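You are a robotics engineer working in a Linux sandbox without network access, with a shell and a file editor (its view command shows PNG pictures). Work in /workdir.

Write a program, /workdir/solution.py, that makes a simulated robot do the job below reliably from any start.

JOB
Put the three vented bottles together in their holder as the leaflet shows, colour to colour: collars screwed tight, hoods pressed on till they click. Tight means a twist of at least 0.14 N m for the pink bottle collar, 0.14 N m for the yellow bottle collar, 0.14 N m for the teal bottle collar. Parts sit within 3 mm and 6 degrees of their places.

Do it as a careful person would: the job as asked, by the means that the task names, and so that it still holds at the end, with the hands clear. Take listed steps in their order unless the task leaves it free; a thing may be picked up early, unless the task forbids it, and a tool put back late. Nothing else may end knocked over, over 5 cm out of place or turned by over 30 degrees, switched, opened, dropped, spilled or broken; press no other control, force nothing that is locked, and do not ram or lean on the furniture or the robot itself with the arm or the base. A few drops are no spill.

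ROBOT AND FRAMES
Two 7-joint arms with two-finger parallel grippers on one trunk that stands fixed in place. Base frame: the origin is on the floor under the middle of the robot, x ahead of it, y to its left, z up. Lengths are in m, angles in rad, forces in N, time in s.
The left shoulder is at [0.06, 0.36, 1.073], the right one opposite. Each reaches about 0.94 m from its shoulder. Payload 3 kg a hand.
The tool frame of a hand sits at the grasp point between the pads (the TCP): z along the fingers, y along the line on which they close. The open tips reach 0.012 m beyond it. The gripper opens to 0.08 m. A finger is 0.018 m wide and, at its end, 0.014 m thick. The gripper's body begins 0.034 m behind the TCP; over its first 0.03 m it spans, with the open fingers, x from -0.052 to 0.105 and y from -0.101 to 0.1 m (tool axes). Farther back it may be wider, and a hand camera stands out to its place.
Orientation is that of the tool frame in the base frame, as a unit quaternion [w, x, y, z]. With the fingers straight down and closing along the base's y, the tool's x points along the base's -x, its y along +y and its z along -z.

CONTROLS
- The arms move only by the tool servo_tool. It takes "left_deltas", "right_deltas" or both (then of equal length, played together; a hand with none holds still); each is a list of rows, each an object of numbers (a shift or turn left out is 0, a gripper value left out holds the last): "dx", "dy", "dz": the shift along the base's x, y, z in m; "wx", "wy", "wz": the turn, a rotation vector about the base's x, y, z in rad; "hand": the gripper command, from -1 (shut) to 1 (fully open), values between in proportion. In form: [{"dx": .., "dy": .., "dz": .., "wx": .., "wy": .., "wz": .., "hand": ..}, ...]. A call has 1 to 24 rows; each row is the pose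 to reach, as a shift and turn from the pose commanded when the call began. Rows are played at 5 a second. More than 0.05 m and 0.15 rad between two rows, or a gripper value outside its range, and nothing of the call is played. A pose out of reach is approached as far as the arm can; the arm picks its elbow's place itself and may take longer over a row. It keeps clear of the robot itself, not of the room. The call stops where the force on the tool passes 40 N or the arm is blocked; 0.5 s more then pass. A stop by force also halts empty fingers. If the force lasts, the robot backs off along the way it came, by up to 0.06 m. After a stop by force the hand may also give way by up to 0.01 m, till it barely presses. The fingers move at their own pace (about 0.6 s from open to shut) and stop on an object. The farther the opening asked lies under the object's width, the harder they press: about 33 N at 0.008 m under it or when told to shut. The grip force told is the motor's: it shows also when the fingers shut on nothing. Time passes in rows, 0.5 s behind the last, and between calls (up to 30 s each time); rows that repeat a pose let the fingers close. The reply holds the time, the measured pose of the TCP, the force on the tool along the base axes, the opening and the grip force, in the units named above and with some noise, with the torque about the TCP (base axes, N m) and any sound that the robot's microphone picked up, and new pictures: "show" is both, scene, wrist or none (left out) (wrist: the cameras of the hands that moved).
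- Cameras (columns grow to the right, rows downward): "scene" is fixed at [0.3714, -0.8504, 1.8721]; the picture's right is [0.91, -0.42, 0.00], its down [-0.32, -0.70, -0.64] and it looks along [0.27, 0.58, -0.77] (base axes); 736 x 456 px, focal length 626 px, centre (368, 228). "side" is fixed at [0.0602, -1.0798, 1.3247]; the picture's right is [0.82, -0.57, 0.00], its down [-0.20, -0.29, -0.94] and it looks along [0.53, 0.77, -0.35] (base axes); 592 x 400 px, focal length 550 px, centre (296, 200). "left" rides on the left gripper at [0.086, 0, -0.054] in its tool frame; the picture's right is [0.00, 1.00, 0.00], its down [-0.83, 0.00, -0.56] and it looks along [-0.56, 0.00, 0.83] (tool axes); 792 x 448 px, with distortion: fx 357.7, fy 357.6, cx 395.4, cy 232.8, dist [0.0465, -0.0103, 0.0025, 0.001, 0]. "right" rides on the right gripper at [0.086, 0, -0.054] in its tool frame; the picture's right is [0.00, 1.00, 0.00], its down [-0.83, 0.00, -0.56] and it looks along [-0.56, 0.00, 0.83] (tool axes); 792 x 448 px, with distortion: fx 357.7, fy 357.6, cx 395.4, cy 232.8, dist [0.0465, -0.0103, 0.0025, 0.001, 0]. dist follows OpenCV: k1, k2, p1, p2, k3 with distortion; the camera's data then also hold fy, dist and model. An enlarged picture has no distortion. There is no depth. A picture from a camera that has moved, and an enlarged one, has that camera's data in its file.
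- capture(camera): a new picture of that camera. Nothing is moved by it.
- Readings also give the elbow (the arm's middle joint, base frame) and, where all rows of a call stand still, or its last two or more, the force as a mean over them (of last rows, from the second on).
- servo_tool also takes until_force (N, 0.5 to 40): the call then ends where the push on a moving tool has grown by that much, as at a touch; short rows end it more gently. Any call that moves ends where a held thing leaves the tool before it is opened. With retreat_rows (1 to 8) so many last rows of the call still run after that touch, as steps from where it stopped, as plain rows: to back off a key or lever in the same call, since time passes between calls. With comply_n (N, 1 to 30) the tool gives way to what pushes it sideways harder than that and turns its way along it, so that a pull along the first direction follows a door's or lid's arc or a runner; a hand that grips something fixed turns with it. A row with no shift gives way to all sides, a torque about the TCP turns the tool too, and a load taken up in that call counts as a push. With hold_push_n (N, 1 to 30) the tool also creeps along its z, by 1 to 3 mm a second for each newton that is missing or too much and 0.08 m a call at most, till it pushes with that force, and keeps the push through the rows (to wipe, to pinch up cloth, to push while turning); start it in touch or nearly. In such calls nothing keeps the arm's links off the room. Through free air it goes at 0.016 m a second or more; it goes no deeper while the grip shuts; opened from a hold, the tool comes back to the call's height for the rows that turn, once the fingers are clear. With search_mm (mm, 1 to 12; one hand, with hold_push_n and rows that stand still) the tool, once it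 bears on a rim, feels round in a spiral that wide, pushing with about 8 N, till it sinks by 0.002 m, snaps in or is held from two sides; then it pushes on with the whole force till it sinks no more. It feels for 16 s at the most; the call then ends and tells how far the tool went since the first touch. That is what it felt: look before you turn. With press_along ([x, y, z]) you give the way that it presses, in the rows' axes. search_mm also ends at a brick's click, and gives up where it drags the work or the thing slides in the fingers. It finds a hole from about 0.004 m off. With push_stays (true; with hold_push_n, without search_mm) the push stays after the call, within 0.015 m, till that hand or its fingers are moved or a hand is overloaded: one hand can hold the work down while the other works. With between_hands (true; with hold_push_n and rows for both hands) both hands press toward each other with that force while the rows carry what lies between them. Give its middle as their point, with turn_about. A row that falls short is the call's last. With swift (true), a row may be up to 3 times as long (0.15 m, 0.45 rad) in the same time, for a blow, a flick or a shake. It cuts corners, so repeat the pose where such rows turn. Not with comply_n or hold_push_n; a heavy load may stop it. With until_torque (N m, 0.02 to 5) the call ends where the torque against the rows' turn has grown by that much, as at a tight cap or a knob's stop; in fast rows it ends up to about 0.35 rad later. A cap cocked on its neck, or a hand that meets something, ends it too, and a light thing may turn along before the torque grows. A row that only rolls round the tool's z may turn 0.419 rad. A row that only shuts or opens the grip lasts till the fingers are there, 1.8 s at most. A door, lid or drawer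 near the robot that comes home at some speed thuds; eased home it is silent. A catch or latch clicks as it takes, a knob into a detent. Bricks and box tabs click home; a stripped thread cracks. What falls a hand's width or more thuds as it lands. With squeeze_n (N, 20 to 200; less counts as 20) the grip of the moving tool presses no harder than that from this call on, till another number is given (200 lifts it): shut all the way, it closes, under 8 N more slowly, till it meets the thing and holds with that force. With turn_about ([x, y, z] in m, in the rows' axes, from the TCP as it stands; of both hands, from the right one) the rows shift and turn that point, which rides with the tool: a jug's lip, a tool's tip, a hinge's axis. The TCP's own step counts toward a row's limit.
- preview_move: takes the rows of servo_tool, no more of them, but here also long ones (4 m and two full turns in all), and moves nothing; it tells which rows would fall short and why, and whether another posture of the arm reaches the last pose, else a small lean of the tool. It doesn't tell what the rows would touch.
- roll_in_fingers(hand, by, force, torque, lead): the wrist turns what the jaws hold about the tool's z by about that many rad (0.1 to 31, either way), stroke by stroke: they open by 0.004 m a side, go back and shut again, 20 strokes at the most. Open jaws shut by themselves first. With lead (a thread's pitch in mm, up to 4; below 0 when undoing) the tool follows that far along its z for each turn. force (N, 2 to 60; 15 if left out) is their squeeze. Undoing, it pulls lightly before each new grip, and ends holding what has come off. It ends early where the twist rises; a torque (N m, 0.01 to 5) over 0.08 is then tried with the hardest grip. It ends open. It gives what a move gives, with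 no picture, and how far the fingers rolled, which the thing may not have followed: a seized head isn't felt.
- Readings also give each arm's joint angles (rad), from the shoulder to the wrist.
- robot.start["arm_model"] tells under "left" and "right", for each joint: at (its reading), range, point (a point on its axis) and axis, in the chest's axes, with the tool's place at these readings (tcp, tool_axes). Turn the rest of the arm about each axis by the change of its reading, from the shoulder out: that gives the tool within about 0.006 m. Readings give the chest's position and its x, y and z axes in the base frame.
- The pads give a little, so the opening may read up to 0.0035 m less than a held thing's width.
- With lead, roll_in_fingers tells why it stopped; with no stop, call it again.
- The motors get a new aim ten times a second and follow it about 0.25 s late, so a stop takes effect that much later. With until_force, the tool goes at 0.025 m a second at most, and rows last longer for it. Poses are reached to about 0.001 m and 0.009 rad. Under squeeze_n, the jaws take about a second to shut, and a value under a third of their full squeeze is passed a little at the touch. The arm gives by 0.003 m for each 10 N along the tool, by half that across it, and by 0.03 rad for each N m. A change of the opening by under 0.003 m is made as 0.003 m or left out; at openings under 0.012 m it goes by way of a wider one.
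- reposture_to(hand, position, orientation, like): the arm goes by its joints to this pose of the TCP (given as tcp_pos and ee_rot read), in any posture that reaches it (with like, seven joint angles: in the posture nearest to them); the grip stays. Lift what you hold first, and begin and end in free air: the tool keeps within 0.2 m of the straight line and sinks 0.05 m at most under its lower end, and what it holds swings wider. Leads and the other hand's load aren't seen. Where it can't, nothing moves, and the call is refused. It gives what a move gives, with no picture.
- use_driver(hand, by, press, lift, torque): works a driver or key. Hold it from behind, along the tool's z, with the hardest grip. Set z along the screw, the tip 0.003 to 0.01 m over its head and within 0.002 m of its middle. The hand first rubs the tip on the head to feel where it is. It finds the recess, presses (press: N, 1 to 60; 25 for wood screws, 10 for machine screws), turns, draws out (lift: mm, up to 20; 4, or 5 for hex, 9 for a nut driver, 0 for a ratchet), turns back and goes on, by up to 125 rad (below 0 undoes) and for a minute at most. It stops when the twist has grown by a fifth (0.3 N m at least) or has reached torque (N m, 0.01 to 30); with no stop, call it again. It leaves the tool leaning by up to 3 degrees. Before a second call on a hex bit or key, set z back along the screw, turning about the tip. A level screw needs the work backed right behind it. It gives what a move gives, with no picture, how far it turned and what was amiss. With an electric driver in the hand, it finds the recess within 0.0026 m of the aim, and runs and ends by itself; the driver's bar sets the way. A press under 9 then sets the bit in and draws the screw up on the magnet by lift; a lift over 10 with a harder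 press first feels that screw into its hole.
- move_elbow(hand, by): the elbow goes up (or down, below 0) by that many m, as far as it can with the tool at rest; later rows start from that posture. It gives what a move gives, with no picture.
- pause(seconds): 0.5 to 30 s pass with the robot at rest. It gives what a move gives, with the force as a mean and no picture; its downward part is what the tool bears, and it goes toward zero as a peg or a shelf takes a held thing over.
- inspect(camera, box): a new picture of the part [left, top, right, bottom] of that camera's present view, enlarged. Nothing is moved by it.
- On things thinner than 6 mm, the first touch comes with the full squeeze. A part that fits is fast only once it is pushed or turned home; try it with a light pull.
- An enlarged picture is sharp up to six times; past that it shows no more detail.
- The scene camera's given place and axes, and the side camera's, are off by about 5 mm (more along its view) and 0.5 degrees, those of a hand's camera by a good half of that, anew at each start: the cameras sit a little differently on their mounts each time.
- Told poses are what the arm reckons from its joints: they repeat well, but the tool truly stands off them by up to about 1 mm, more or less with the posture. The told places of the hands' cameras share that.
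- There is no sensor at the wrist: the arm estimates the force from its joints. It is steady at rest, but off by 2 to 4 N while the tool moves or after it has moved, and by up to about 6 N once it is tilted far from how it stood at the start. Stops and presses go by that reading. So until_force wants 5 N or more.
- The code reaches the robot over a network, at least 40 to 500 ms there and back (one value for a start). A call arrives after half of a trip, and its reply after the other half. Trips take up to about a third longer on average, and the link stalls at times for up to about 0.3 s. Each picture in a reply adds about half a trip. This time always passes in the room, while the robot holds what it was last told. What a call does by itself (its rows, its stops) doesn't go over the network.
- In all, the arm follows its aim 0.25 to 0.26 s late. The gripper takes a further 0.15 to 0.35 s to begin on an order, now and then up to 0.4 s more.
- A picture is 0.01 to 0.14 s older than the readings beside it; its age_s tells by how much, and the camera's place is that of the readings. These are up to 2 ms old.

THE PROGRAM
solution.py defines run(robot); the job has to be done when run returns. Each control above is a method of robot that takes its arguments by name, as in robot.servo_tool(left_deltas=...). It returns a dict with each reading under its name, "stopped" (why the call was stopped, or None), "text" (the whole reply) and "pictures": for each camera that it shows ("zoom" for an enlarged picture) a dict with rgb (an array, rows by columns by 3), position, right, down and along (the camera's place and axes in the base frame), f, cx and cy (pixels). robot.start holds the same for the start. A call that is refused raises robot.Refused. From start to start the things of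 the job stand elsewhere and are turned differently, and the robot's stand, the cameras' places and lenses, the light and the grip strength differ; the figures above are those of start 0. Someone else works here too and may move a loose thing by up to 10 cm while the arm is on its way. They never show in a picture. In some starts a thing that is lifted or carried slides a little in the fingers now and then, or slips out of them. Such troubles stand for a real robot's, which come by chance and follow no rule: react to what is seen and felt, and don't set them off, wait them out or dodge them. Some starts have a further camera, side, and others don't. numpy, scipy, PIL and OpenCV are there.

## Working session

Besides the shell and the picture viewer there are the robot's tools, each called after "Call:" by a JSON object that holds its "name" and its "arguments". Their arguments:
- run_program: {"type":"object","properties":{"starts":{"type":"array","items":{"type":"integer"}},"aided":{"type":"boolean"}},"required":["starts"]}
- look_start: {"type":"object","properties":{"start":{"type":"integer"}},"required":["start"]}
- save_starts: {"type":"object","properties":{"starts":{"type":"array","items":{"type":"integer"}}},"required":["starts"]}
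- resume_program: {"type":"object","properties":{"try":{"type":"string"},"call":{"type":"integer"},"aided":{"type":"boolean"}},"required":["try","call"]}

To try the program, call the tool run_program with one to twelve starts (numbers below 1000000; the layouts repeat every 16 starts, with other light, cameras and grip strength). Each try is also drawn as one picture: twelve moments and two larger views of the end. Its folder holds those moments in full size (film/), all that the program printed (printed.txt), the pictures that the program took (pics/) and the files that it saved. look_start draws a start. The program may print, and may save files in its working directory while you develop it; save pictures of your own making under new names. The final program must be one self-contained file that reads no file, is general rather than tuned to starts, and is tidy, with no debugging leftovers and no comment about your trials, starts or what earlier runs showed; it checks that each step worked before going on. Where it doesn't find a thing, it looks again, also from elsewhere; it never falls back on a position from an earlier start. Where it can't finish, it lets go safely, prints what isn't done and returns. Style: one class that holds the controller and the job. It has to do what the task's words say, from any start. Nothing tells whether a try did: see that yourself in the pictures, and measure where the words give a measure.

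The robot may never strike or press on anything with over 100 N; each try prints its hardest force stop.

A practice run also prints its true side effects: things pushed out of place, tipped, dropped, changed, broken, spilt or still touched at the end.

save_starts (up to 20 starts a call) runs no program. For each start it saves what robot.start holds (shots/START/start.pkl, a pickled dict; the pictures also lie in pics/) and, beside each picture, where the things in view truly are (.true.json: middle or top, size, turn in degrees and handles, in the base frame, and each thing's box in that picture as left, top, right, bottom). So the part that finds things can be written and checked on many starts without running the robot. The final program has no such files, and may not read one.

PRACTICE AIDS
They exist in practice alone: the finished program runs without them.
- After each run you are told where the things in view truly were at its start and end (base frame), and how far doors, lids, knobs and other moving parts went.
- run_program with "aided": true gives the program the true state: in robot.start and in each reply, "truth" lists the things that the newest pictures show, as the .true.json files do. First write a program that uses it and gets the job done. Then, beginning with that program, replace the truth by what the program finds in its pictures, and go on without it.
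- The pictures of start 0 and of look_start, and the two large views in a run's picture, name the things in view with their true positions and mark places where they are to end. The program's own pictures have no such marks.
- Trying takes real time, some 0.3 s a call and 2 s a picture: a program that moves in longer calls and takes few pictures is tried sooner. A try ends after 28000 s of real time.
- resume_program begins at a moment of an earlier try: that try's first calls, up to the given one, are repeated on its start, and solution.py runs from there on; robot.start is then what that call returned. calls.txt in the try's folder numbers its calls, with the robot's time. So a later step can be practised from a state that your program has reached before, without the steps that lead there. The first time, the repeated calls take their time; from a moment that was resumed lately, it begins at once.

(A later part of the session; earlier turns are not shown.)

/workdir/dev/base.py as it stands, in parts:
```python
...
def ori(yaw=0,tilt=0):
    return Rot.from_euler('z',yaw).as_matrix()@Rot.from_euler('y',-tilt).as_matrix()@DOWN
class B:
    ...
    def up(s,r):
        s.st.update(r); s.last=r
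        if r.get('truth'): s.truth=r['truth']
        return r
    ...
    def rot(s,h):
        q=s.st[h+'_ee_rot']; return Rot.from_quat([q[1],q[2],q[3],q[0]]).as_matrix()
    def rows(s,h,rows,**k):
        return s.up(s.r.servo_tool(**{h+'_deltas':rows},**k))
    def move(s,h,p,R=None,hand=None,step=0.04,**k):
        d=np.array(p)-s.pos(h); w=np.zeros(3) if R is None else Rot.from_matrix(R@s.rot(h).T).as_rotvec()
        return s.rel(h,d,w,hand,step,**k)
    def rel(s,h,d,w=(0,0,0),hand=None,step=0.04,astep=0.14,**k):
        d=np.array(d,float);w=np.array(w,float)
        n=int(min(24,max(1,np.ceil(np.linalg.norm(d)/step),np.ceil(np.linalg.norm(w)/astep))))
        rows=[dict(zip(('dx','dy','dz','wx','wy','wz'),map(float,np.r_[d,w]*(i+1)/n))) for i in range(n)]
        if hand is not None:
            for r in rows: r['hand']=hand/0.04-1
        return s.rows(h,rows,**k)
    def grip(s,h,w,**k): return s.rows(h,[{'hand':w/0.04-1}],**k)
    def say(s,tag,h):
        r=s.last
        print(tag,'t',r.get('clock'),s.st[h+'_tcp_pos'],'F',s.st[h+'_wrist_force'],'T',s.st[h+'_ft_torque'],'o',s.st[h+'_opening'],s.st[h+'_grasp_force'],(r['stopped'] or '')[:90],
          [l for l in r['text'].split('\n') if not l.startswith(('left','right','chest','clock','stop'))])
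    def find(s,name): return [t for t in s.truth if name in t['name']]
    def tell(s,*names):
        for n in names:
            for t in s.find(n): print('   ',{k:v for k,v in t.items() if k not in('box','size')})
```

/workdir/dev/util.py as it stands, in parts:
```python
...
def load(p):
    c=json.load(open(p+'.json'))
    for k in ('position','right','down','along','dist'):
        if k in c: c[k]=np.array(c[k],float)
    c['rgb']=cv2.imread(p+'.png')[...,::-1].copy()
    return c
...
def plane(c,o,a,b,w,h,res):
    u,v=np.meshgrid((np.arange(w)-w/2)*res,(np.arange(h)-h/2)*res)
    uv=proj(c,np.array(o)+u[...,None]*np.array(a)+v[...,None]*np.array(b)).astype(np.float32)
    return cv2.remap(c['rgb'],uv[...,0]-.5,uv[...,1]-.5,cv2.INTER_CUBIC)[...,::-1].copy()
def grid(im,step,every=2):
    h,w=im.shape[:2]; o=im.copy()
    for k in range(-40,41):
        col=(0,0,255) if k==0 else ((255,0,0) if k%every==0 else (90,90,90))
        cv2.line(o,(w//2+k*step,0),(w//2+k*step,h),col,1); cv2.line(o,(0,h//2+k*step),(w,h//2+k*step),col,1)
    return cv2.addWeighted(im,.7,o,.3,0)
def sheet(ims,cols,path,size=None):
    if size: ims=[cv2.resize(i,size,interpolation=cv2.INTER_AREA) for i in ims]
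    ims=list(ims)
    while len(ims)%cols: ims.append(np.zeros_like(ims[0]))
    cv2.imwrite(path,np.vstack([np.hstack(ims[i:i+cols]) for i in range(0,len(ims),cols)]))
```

Call:
{"name": "resume_program", "arguments": {"try": "005_start7", "call": 69, "aided": true}}

```text
start 7: the program ran to its end; ended at 348 s after 82 calls; force stops 3, the hardest at 56 N; side effects: none; picture: runs/006_start7/film.png
truly, at the start (base frame, m): bamboo bottle holder middle [0.641, 0.043, 0.758], turned -90.0 degrees; pink vented bottle middle [0.61, 0.283, 0.787], turned -90.0 degrees; blue vent tube middle [0.525, -0.183, 0.78], turned -90.0 degrees; latex teat middle [0.525, -0.258, 0.761], turned -90.0 degrees; yellow vented bottle middle [0.695, 0.283, 0.787], turned -90.0 degrees; blue vent tube middle [0.61, -0.183, 0.78], turned -90.0 degrees; latex teat middle [0.61, -0.258, 0.761], turned -90.0 degrees; teal vented bottle middle [0.525, 0.282, 0.787], turned -90.0 degrees; blue vent tube middle [0.695, -0.183, 0.78], turned -90.0 degrees; latex teat middle [0.695, -0.258, 0.761], turned -90.0 degrees; pink bottle collar middle [0.695, -0.336, 0.755], turned -135.0 degrees; pink bottle hood middle [0.695, 0.376, 0.762], turned -135.0 degrees; yellow bottle collar middle [0.525, -0.336, 0.755], turned -135.0 degrees; yellow bottle hood middle [0.61, 0.376, 0.762], turned -135.0 degrees; teal bottle collar middle [0.61, -0.336, 0.755], turned -135.0 degrees; teal bottle hood middle [0.525, 0.375, 0.762], turned -135.0 degrees
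truly, at the end (base frame, m): bamboo bottle holder middle [0.637, 0.044, 0.758], turned -90.0 degrees; pink vented bottle middle [0.61, 0.283, 0.787], turned -90.0 degrees; blue vent tube middle [0.648, 0.045, 0.816], turned 150.0 degrees; latex teat middle [0.648, 0.044, 0.853], turned 92.0 degrees; yellow vented bottle middle [0.648, 0.044, 0.791], turned 119.0 degrees; blue vent tube middle [0.613, -0.171, 0.78], turned -93.0 degrees; latex teat middle [0.613, -0.249, 0.761], turned -90.0 degrees; teal vented bottle middle [0.525, 0.282, 0.787], turned -90.0 degrees; blue vent tube middle [0.699, -0.172, 0.78], turned -92.0 degrees; latex teat middle [0.698, -0.248, 0.761], turned -90.0 degrees; pink bottle collar middle [0.697, -0.33, 0.755], turned -135.0 degrees; pink bottle hood middle [0.695, 0.376, 0.762], turned -135.0 degrees; yellow bottle collar middle [0.648, 0.044, 0.836], turned -81.0 degrees; yellow bottle hood middle [0.61, 0.376, 0.762], turned -135.0 degrees; teal bottle collar middle [0.612, -0.331, 0.755], turned -135.0 degrees; teal bottle hood middle [0.525, 0.375, 0.762], turned -135.0 degrees
90.0)]
turn 15 t 206.8 [0.6488, 0.044, 0.8379] F [-2.2, -2.6, 14.7] T [-0.18, 0.27, 0.02] o 0.0503 37.3  []
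   diff [-1.8e+00 -2.4e+00  1.5e+01 -2.1e-01  1.9e-01  1.0e-02]
   collar [0.648, 0.044, 0.837] -85.0 0 bottle [0.648, 0.044, 0.791] -44.0 rel 319.0 holder [([0.637, 0.044, 0.758], -90.0)]
turn 15 t 223.9 [0.6487, 0.0445, 0.8376] F [-3.9, -3.4, 15.5] T [-0.08, 0.06, -0.06] o 0.0495 37.1  []
   diff [-4.   -2.8  15.9  -0.07  0.08  0.  ]
   collar [0.649, 0.044, 0.836] 139.0 0 bottle [0.649, 0.044, 0.791] -43.0 rel 182.0 holder [([0.637, 0.044, 0.758], -90.0)]
turn 15 t 240.8 [0.6486, 0.0435, 0.8371] F [-3.4, -3.0, 14.3] T [-0.4, 0.27, 0.08] o 0.0495 36.0  []
   diff [-3.70e+00 -3.30e+00  1.52e+01 -1.60e-01  2.10e-01  1.00e-02]
   collar [0.649, 0.044, 0.836] 7.0 0 bottle [0.649, 0.044, 0.791] -161.0 rel 168.0 holder [([0.637, 0.044, 0.758], -90.0)]
turn 15 t 257.6 [0.6486, 0.0446, 0.8383] F [-3.0, -0.7, 13.9] T [-0.31, 0.01, 0.12] o 0.0499 37.2  []
   diff [-2.7  -1.7  14.7  -0.06  0.13 -0.05]
   collar [0.648, 0.044, 0.836] -128.0 0 bottle [0.648, 0.044, 0.791] 67.0 rel 165.0 holder [([0.637, 0.044, 0.758], -90.0)]
turn 15 t 274.8 [0.6484, 0.0445, 0.8389] F [-2.6, -3.0, 14.1] T [-0.1, 0.18, 0.05] o 0.0503 37.3  []
   diff [-1.7  -3.8  16.4   0.11  0.35 -0.04]
   collar [0.648, 0.044, 0.836] 99.0 0 bottle [0.648, 0.044, 0.791] -64.0 rel 163.0 holder [([0.637, 0.044, 0.758], -90.0)]
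turn 15 t 292.0 [0.6488, 0.0446, 0.8399] F [-2.0, -4.1, 13.8] T [0.03, 0.15, 0.04] o 0.0495 36.8  []
   diff [-2.9  -2.9  14.6  -0.07  0.11  0.03]
   collar [0.648, 0.045, 0.836] -39.0 0 bottle [0.648, 0.045, 0.791] 158.0 rel 163.0 holder [([0.637, 0.044, 0.758], -90.0)]
turn 25 t 308.5 [0.6491, 0.0444, 0.8388] F [-5.0, -7.4, 24.8] T [-0.47, 0.39, 0.14] o 0.0491 37.2  []
   diff [-4.4  -7.1  23.9  -0.28  0.26  0.1 ]
   collar [0.648, 0.043, 0.836] -173.0 0 bottle [0.648, 0.043, 0.791] 27.0 rel 160.0 holder [([0.637, 0.044, 0.758], -90.0)]
turn 25 t 325.8 [0.649, 0.0442, 0.8349] F [-1.4, -3.8, 25.0] T [-0.32, -0.02, 0.26] o 0.0507 37.1  []
   diff [-1.4  -3.2  23.6  -0.24 -0.03  0.24]
   collar [0.649, 0.045, 0.836] 54.0 0 bottle [0.649, 0.045, 0.791] -106.0 rel 160.0 holder [([0.637, 0.044, 0.758], -90.0)]
turn 25 t 342.7 [0.6488, 0.045, 0.8387] F [-6.3, -6.2, 22.8] T [-0.13, 0.33, 0.27] o 0.0503 37.4  []
   diff [-5.2  -5.4  23.7  -0.15  0.44  0.04]
   collar [0.648, 0.044, 0.836] -81.0 0 bottle [0.648, 0.044, 0.791] 119.0 rel 160.0 holder [([0.637, 0.044, 0.758], -90.0)]
```

```bash
cd /workdir; cut -c1-220 runs/006_start7/printed.txt | head -12
```

```text
   collar [0.647, 0.044, 0.838] 53.0 0 bottle [0.647, 0.044, 0.791] -43.0 rel 96.0 holder [([0.637, 0.044, 0.758], -90.0)]
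turn 15 t 206.8 [0.6488, 0.044, 0.8379] F [-2.2, -2.6, 14.7] T [-0.18, 0.27, 0.02] o 0.0503 37.3  []
   diff [-1.8e+00 -2.4e+00  1.5e+01 -2.1e-01  1.9e-01  1.0e-02]
   collar [0.648, 0.044, 0.837] -85.0 0 bottle [0.648, 0.044, 0.791] -44.0 rel 319.0 holder [([0.637, 0.044, 0.758], -90.0)]
turn 15 t 223.9 [0.6487, 0.0445, 0.8376] F [-3.9, -3.4, 15.5] T [-0.08, 0.06, -0.06] o 0.0495 37.1  []
   diff [-4.   -2.8  15.9  -0.07  0.08  0.  ]
   collar [0.649, 0.044, 0.836] 139.0 0 bottle [0.649, 0.044, 0.791] -43.0 rel 182.0 holder [([0.637, 0.044, 0.758], -90.0)]
turn 15 t 240.8 [0.6486, 0.0435, 0.8371] F [-3.4, -3.0, 14.3] T [-0.4, 0.27, 0.08] o 0.0495 36.0  []
   diff [-3.70e+00 -3.30e+00  1.52e+01 -1.60e-01  2.10e-01  1.00e-02]
   collar [0.649, 0.044, 0.836] 7.0 0 bottle [0.649, 0.044, 0.791] -161.0 rel 168.0 holder [([0.637, 0.044, 0.758], -90.0)]
turn 15 t 257.6 [0.6486, 0.0446, 0.8383] F [-3.0, -0.7, 13.9] T [-0.31, 0.01, 0.12] o 0.0499 37.2  []
   diff [-2.7  -1.7  14.7  -0.06  0.13 -0.05]
```

```bash
cd /workdir; tail -1 runs/006_start7/calls.txt; cat dev/base.py - > solution.py <<'E'
def run(robot):
    b=B(robot); h='right'; W=np.array([0.6478,0.044])
    def t(): 
        b.up(robot.capture(camera='right'))
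        c=b.find('yellow bottle collar')[0]; o=b.find('yellow vented')[0]
        print('   collar',c['centre'],'bottle',o['centre'],o['yaw'],'rel',(c['yaw']-o['yaw'])%360,'holder',[(x['centre'],x['yaw']) for x in b.find('holder')])
    def yaw(): R=b.rot(h); return np.arctan2(-R[1,0],-R[0,0])
    for F in [None,0,10,20,30]:
        b.move(h,[*W,0.840],ori(1.9),hand=0.062,step=0.04); b.move(h,[*W,0.840],ori(1.7))
        k={'hold_push_n':F} if F else {}
        if F is not None: b.grip(h,0,squeeze_n=200)
        if F: b.rows(h,[{}]*10,hold_push_n=F); b.say('push',h)
        out=[]
        for T in [0.05,0.1,0.14,0.18,0.22,0.26,0.3,0.35,0.4,0.5]:
            y=yaw(); t0=b.st[h+'_ft_torque'][2]
            r=b.rel(h,[0,0,0],[0,0,-0.35],astep=0.045,until_torque=T,**k)
            out.append((T,round(float(y-yaw()),2),t0,r[h+'_ft_torque'][2],r[h+'_wrist_force'][2],(r['stopped'] or '')[30:55]))
            if len(out)>1 and not out[-1][-1] and not out[-2][-1]: break
        print(F); [print('  ',*o) for o in out]
        b.grip(h,0.062); t()
E
```

```text
151 348.3 s capture
```

Call:
{"name": "resume_program", "arguments": {"try": "006_start7", "call": 151, "aided": true}}

```text
start 7: the program ran to its end; ended at 444 s after 58 calls; force stops 3, the hardest at 40 N; side effects: wj teat0 is still touched; picture: runs/007_start7/film.png
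truly, at the start (base frame, m): bamboo bottle holder middle [0.641, 0.043, 0.758], turned -90.0 degrees; pink vented bottle middle [0.61, 0.283, 0.787], turned -90.0 degrees; blue vent tube middle [0.525, -0.183, 0.78], turned -90.0 degrees; latex teat middle [0.525, -0.258, 0.761], turned -90.0 degrees; yellow vented bottle middle [0.695, 0.283, 0.787], turned -90.0 degrees; blue vent tube middle [0.61, -0.183, 0.78], turned -90.0 degrees; latex teat middle [0.61, -0.258, 0.761], turned -90.0 degrees; teal vented bottle middle [0.525, 0.282, 0.787], turned -90.0 degrees; blue vent tube middle [0.695, -0.183, 0.78], turned -90.0 degrees; latex teat middle [0.695, -0.258, 0.761], turned -90.0 degrees; pink bottle collar middle [0.695, -0.336, 0.755], turned -135.0 degrees; pink bottle hood middle [0.695, 0.376, 0.762], turned -135.0 degrees; yellow bottle collar middle [0.525, -0.336, 0.755], turned -135.0 degrees; yellow bottle hood middle [0.61, 0.376, 0.762], turned -135.0 degrees; teal bottle collar middle [0.61, -0.336, 0.755], turned -135.0 degrees; teal bottle hood middle [0.525, 0.375, 0.762], turned -135.0 degrees
truly, at the end (base frame, m): bamboo bottle holder middle [0.637, 0.044, 0.758], turned -90.0 degrees; pink vented bottle middle [0.61, 0.283, 0.787], turned -90.0 degrees; blue vent tube middle [0.65, 0.046, 0.817], turned -22.0 degrees; latex teat middle [0.651, 0.046, 0.853], turned -76.0 degrees; yellow vented bottle middle [0.649, 0.045, 0.792], turned -52.0 degrees; blue vent tube middle [0.613, -0.171, 0.78], turned -93.0 degrees; latex teat middle [0.613, -0.249, 0.761], turned -90.0 degrees; teal vented bottle middle [0.525, 0.282, 0.787], turned -90.0 degrees; blue vent tube middle [0.699, -0.172, 0.78], turned -92.0 degrees; latex teat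 middle [0.698, -0.248, 0.761], turned -90.0 degrees; pink bottle collar middle [0.697, -0.33, 0.755], turned -135.0 degrees; pink bottle hood middle [0.695, 0.376, 0.762], turned -135.0 degrees; yellow bottle collar middle [0.651, 0.045, 0.836], turned 108.0 degrees; yellow bottle hood middle [0.61, 0.376, 0.762], turned -135.0 degrees; teal bottle collar middle [0.612, -0.331, 0.755], turned -135.0 degrees; teal bottle hood middle [0.525, 0.375, 0.762], turned -135.0 degrees
None
   0.05 0.09 -0.03 0.06 0.0  the torque grew by the a
   0.1 0.35 0.06 0.01 -1.3 
   0.14 0.35 0.01 -0.01 -0.4 
   collar [0.648, 0.044, 0.836] bottle [0.648, 0.044, 0.791] 119.0 rel 160.0 holder [([0.637, 0.044, 0.758], -90.0)]
0
   0.05 0.35 0.11 0.01 -0.3 
   0.1 0.35 0.01 -0.03 -0.1 
   collar [0.648, 0.044, 0.836] bottle [0.648, 0.044, 0.791] 79.0 rel 160.0 holder [([0.637, 0.044, 0.758], -90.0)]
push t 381.1 [0.6479, 0.0444, 0.8398] F [-0.7, -1.7, 8.7] T [-0.03, 0.14, 0.0] o 0.0503 37.0  []
10
   0.05 0.01 0.0 0.07 1.8  the torque grew by the a
   0.1 0.15 0.07 -0.02 0.9  the torque grew by the a
   0.14 0.08 -0.02 -0.01 0.3  the torque grew by the a
   0.18 0.07 -0.01 0.0 -0.1  the torque grew by the a
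   0.22 0.34 0.0 0.14 9.1 
   0.26 0.35 0.14 0.07 10.3 
   collar [0.648, 0.044, 0.836] bottle [0.648, 0.044, 0.791] 21.0 rel 160.0 holder [([0.637, 0.044, 0.758], -90.0)]
push t 403.7 [0.6493, 0.0441, 0.8394] F [-4.7, -5.2, 20.8] T [-0.12, 0.09, 0.07] o 0.0503 37.1  []
20
   0.05 0.0 0.07 0.03 0.5  the torque grew by the a
   0.1 0.02 0.03 0.03 2.8  the torque grew by the a
   0.14 0.02 0.03 -0.13 1.2  the torque grew by the a
   0.18 0.04 -0.13 0.05 0.9  the torque grew by the a
   0.22 0.04 0.05 0.06 1.4  the torque grew by the a
   0.26 0.08 0.06 -0.05 0.0  the torque grew by the a
   0.3 0.08 -0.05 -0.13 1.0  the torque grew by the a
   0.35 0.09 -0.13 -0.05 1.0  the torque grew by the a
   0.4 0.07 -0.05 0.09 1.2  the torque grew by the a
   0.5 0.35 0.09 0.14 19.5 
   collar [0.648, 0.044, 0.836] bottle [0.648, 0.044, 0.791] -22.0 rel 160.0 holder [([0.637, 0.044, 0.758], -90.0)]
push t 427.9 [0.649, 0.0446, 0.8354] F [-6.0, -6.6, 29.9] T [0.02, -0.01, -0.06] o 0.0503 36.7  []
30
   0.05 0.02 -0.06 -0.02 3.1  the torque grew by the a
   0.1 0.04 -0.02 0.01 1.5  the torque grew by the a
   0.14 0.03 0.01 0.07 0.1  the torque grew by the a
   0.18 0.07 0.07 -0.06 1.8  the torque grew by the a
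   0.22 0.03 -0.06 0.03 1.5  the torque grew by the a
   0.26 0.06 0.03 0.06 0.5  the torque grew by the a
   0.3 0.1 0.06 -0.06 3.2  the torque grew by the a
   0.35 0.05 -0.06 -0.01 1.1  the torque grew by the a
   0.4 0.09 -0.01 0.0 4.3  the torque grew by the a
   0.5 0.24 0.0 -0.01 3.6  the torque grew by the a
   collar [0.651, 0.045, 0.836] bottle [0.649, 0.045, 0.792] -52.0 rel 160.0 holder [([0.637, 0.044, 0.758], -90.0)]
```

```bash
cd /workdir; cut -c1-220 runs/007_start7/printed.txt | head -8; grep -v "servo_tool$\|pause$\|capture$" runs/007_start7/calls.txt | head
```

```text
None
   0.05 0.09 -0.03 0.06 0.0  the torque grew by the a
   0.1 0.35 0.06 0.01 -1.3 
   0.14 0.35 0.01 -0.01 -0.4 
   collar [0.648, 0.044, 0.836] bottle [0.648, 0.044, 0.791] 119.0 rel 160.0 holder [([0.637, 0.044, 0.758], -90.0)]
0
   0.05 0.35 0.11 0.01 -0.3 
   0.1 0.35 0.01 -0.03 -0.1 
64 136.7 s roll_in_fingers
66 166.0 s roll_in_fingers
68 195.1 s roll_in_fingers
```

```bash
cd /workdir; tail -1 runs/007_start7/calls.txt; cat dev/base.py - > solution.py <<'E'
def run(robot):
    b=B(robot); h='right'; W=np.array([0.648,0.044])
    b.rel(h,[0,0,0.08]); p=(0.613,-0.249)
    b.move(h,[*p,0.90],ori(),hand=0.03); b.move(h,[*p,0.80],ori())
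    b.move(h,[*p,0.779],ori(),step=0.01,until_force=8); b.say('down',h)
    for w in (0.012,0.008,0.0):
        b.grip(h,w,squeeze_n=20); b.say('grip%.3f'%w,h)
    b.rel(h,[0,0,0.05],show='wrist'); b.say('lift',h); b.tell('teat')
    b.rel(h,[0,0,-0.055],step=0.01,until_force=5); b.say('back',h); b.grip(h,0.03); b.rel(h,[0,0,0.12]); b.move(h,[0.42,-0.42,1.05],ori())
    h='left'; p=(0.61,0.376)
    b.move(h,[*p,0.92],ori(-0.8),hand=0.066); b.move(h,[*p,0.84],ori(-0.8),show='wrist')
    b.move(h,[*p,0.762],ori(-0.8),step=0.01,until_force=8); b.say('down',h)
    b.grip(h,0,squeeze_n=20); b.say('grip',h)
    b.move(h,[*p,0.92]); b.move(h,[*W,0.92],ori(),show='wrist'); b.tell('yellow bottle')
    b.move(h,[*W,0.885],ori()); b.move(h,[*W,0.85],ori(),step=0.003,until_force=6,show='wrist'); b.say('touch',h); b.tell('yellow bottle')
    for i in range(8):
        b.rel(h,[0,0,-0.0015]); b.say('press',h)
        if b.st[h+'_wrist_force'][2]>28: break
    b.grip(h,0.066);  b.rel(h,[0,0,0.06],show='wrist'); b.tell('yellow bottle')
E
```

```text
209 443.6 s capture
```

Call:
{"name": "resume_program", "arguments": {"try": "007_start7", "call": 209, "aided": true}}

```text
start 7: the program ran to its end; ended at 492 s after 30 calls; force stops 1, the hardest at 40 N; side effects: none; picture: runs/008_start7/film.png
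truly, at the start (base frame, m): bamboo bottle holder middle [0.641, 0.043, 0.758], turned -90.0 degrees; pink vented bottle middle [0.61, 0.283, 0.787], turned -90.0 degrees; blue vent tube middle [0.525, -0.183, 0.78], turned -90.0 degrees; latex teat middle [0.525, -0.258, 0.761], turned -90.0 degrees; yellow vented bottle middle [0.695, 0.283, 0.787], turned -90.0 degrees; blue vent tube middle [0.61, -0.183, 0.78], turned -90.0 degrees; latex teat middle [0.61, -0.258, 0.761], turned -90.0 degrees; teal vented bottle middle [0.525, 0.282, 0.787], turned -90.0 degrees; blue vent tube middle [0.695, -0.183, 0.78], turned -90.0 degrees; latex teat middle [0.695, -0.258, 0.761], turned -90.0 degrees; pink bottle collar middle [0.695, -0.336, 0.755], turned -135.0 degrees; pink bottle hood middle [0.695, 0.376, 0.762], turned -135.0 degrees; yellow bottle collar middle [0.525, -0.336, 0.755], turned -135.0 degrees; yellow bottle hood middle [0.61, 0.376, 0.762], turned -135.0 degrees; teal bottle collar middle [0.61, -0.336, 0.755], turned -135.0 degrees; teal bottle hood middle [0.525, 0.375, 0.762], turned -135.0 degrees
truly, at the end (base frame, m): bamboo bottle holder middle [0.637, 0.044, 0.758], turned -90.0 degrees; pink vented bottle middle [0.61, 0.283, 0.787], turned -90.0 degrees; blue vent tube middle [0.649, 0.044, 0.816], turned -22.0 degrees; latex teat middle [0.649, 0.044, 0.853], turned -76.0 degrees; yellow vented bottle middle [0.65, 0.043, 0.791], turned -51.0 degrees; blue vent tube middle [0.614, -0.171, 0.78], turned -93.0 degrees; latex teat middle [0.613, -0.248, 0.761], turned -90.0 degrees; teal vented bottle middle [0.525, 0.282, 0.787], turned -90.0 degrees; blue vent tube middle [0.699, -0.172, 0.78], turned -92.0 degrees; latex teat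 middle [0.698, -0.248, 0.761], turned -90.0 degrees; pink bottle collar middle [0.697, -0.33, 0.755], turned -135.0 degrees; pink bottle hood middle [0.695, 0.376, 0.762], turned -135.0 degrees; yellow bottle collar middle [0.65, 0.043, 0.836], turned 109.0 degrees; yellow bottle hood middle [0.65, 0.043, 0.859], turned -89.0 degrees; teal bottle collar middle [0.612, -0.331, 0.755], turned -135.0 degrees; teal bottle hood middle [0.525, 0.375, 0.762], turned -135.0 degrees
0.1, -1.3] T [0.04, 0.1, -0.18] o 0.0062 27.6  []
    {'name': 'latex teat', 'centre': [0.648, 0.045, 0.853], 'yaw': -77.0, 'tilt': 0, 'foot_top_z': [0.836, 0.87]}
    {'name': 'latex teat', 'centre': [0.613, -0.249, 0.811], 'yaw': -90.0, 'tilt': 0, 'foot_top_z': [0.794, 0.828]}
    {'name': 'latex teat', 'centre': [0.698, -0.248, 0.761], 'yaw': -90.0, 'tilt': 0, 'foot_top_z': [0.744, 0.778]}
back t 459.9 [0.6134, -0.2485, 0.7793] F [-0.1, 0.9, 0.5] T [-0.12, -0.05, 0.12] o 0.0062 28.1 stopped in row 6 (right hand): the force on the tool changed by as much as was asked; the  []
down t 471.6 [0.6094, 0.3757, 0.7619] F [0.0, 2.2, 0.5] T [-0.35, 0.0, 0.06] o 0.0659 0.0  []
grip t 473.5 [0.6094, 0.3757, 0.7619] F [-0.2, 2.1, 0.6] T [-0.34, -0.03, 0.07] o 0.048 17.1  []
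    {'name': 'yellow bottle collar', 'centre': [0.648, 0.045, 0.836], 'yaw': 108.0, 'tilt': 0, 'foot_top_z': [0.825, 0.846]}
    {'name': 'yellow bottle hood', 'centre': [0.648, 0.043, 0.92], 'yaw': -90.0, 'tilt': 0, 'foot_top_z': [0.902, 0.939]}
touch t 481.4 [0.6482, 0.0442, 0.8606] F [-0.7, 1.6, 0.3] T [-0.19, -0.09, -0.05] o 0.0499 20.8 stopped in row 11 (left hand): the force on the tool changed by as much as was asked; the  []
    {'name': 'yellow bottle collar', 'centre': [0.648, 0.044, 0.836], 'yaw': 109.0, 'tilt': 0, 'foot_top_z': [0.825, 0.846]}
    {'name': 'yellow bottle hood', 'centre': [0.649, 0.044, 0.861], 'yaw': -89.0, 'tilt': 0, 'foot_top_z': [0.842, 0.879]}
press t 482.3 [0.6484, 0.044, 0.8604] F [-1.0, 1.6, 3.3] T [-0.15, -0.07, -0.05] o 0.0499 20.7  []
press t 483.2 [0.6488, 0.0439, 0.8603] F [-1.8, 2.4, 5.4] T [-0.15, -0.01, 0.01] o 0.0499 20.7  []
press t 484.1 [0.6485, 0.0438, 0.8602] F [-1.2, 2.9, 7.0] T [-0.12, -0.03, 0.0] o 0.0499 20.6  []
press t 484.9 [0.6489, 0.0438, 0.86] F [-2.5, 2.8, 9.8] T [0.0, 0.06, 0.01] o 0.0499 20.6  []
press t 485.8 [0.649, 0.0437, 0.86] F [-2.1, 2.3, 11.7] T [0.0, 0.06, 0.01] o 0.0499 21.0  []
press t 486.6 [0.6489, 0.0436, 0.8589] F [-2.5, 3.0, 13.8] T [-0.03, 0.0, 0.05] o 0.0499 21.5  ['heard: snap']
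press t 487.5 [0.6491, 0.0434, 0.8588] F [-3.1, 2.7, 16.0] T [-0.04, 0.01, 0.03] o 0.0499 21.0  []
press t 488.3 [0.6498, 0.0432, 0.8583] F [-3.2, 2.6, 17.3] T [-0.01, 0.01, 0.04] o 0.0499 21.2  []
    {'name': 'yellow bottle collar', 'centre': [0.65, 0.043, 0.836], 'yaw': 109.0, 'tilt': 0, 'foot_top_z': [0.825, 0.846]}
    {'name': 'yellow bottle hood', 'centre': [0.65, 0.043, 0.859], 'yaw': -89.0, 'tilt': 0, 'foot_top_z': [0.841, 0.877]}
```

```bash
cd /workdir; cut -c1-180 runs/008_start7/printed.txt | head -12; python3 - <<'E'
import sys,glob; sys.path.insert(0,'dev')
from util import *
fs=sorted(glob.glob('runs/008_start7/pics/*.png'))
print(fs[-5:])
sheet([cv2.imread(f) for f in [fs[-5],fs[-4],fs[-3],fs[-1]]],2,'/tmp/m0.png')
E
```

```text
down t 451.4 [0.613, -0.2486, 0.7798] F [-0.4, 0.4, 0.3] T [-0.12, -0.08, 0.06] o 0.0296 0.0  []
grip0.012 t 453.0 [0.6131, -0.2487, 0.7799] F [-0.2, 0.3, 0.3] T [-0.1, -0.05, 0.06] o 0.0125 0.2  []
grip0.008 t 454.6 [0.6131, -0.2487, 0.7799] F [-0.3, 0.2, 0.3] T [-0.1, -0.06, 0.07] o 0.009 3.6 stopped in row 1 (right hand): the held thing left the tool; the commanded pose is 
grip0.000 t 455.7 [0.6131, -0.2487, 0.7798] F [-0.1, 0.2, 0.3] T [-0.09, -0.03, 0.05] o 0.0062 27.6  []
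lift t 456.7 [0.6128, -0.2488, 0.8295] F [0.8, -0.1, -1.3] T [0.04, 0.1, -0.18] o 0.0062 27.6  []
    {'name': 'latex teat', 'centre': [0.648, 0.045, 0.853], 'yaw': -77.0, 'tilt': 0, 'foot_top_z': [0.836, 0.87]}
    {'name': 'latex teat', 'centre': [0.613, -0.249, 0.811], 'yaw': -90.0, 'tilt': 0, 'foot_top_z': [0.794, 0.828]}
    {'name': 'latex teat', 'centre': [0.698, -0.248, 0.761], 'yaw': -90.0, 'tilt': 0, 'foot_top_z': [0.744, 0.778]}
back t 459.9 [0.6134, -0.2485, 0.7793] F [-0.1, 0.9, 0.5] T [-0.12, -0.05, 0.12] o 0.0062 28.1 stopped in row 6 (right hand): the force on the tool changed by as much as was asked;
down t 471.6 [0.6094, 0.3757, 0.7619] F [0.0, 2.2, 0.5] T [-0.35, 0.0, 0.06] o 0.0659 0.0  []
grip t 473.5 [0.6094, 0.3757, 0.7619] F [-0.2, 2.1, 0.6] T [-0.34, -0.03, 0.07] o 0.048 17.1  []
    {'name': 'yellow bottle collar', 'centre': [0.648, 0.045, 0.836], 'yaw': 108.0, 'tilt': 0, 'foot_top_z': [0.825, 0.846]}
['runs/008_start7/pics/258_right.png', 'runs/008_start7/pics/264_left.png', 'runs/008_start7/pics/268_left.png', 'runs/008_start7/pics/271_left.png', 'runs/008_start7/pics/281_left.png']
```

View /tmp/m0.png

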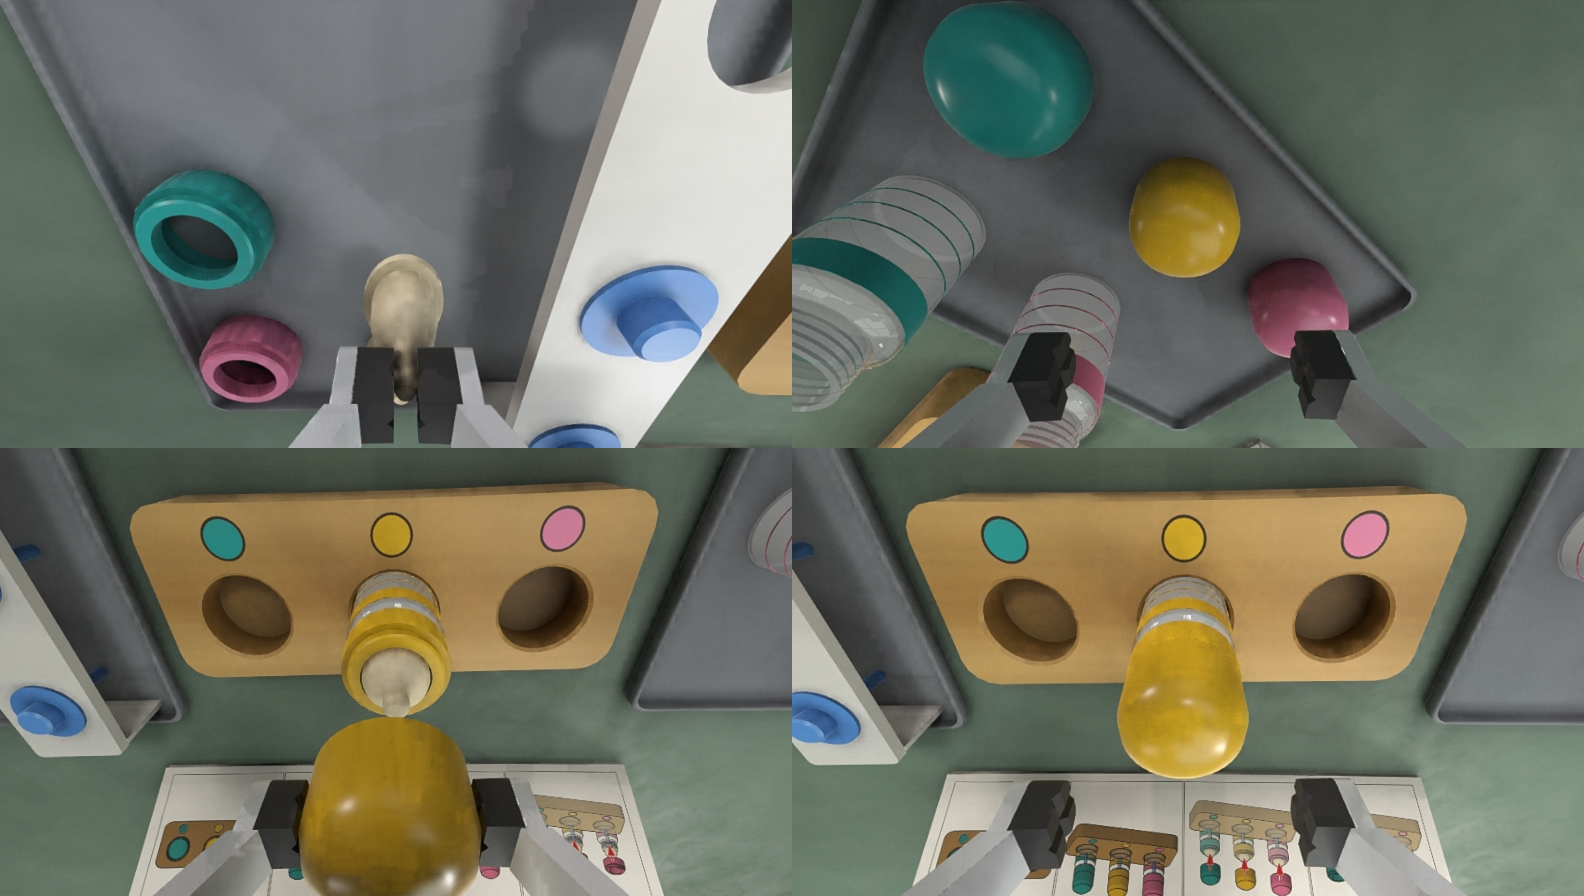

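```bash
cd /workdir; python3 - <<'E'
import sys,glob; sys.path.insert(0,'dev')
from util import *
c=load('shots/15/pics/000_scene')
a=grid(plane(c,[0.61,0.02,0.754],[0,1,0],[1,0,0],1500,520,0.000625),16,5)
b=grid(plane(c,[0.61,0.02,0.797],[0,1,0],[1,0,0],1500,520,0.000625),16,5)
cv2.imwrite('/tmp/m0.png',np.vstack([a,b[40:-40]]))
E
```

```text
(no output)
```

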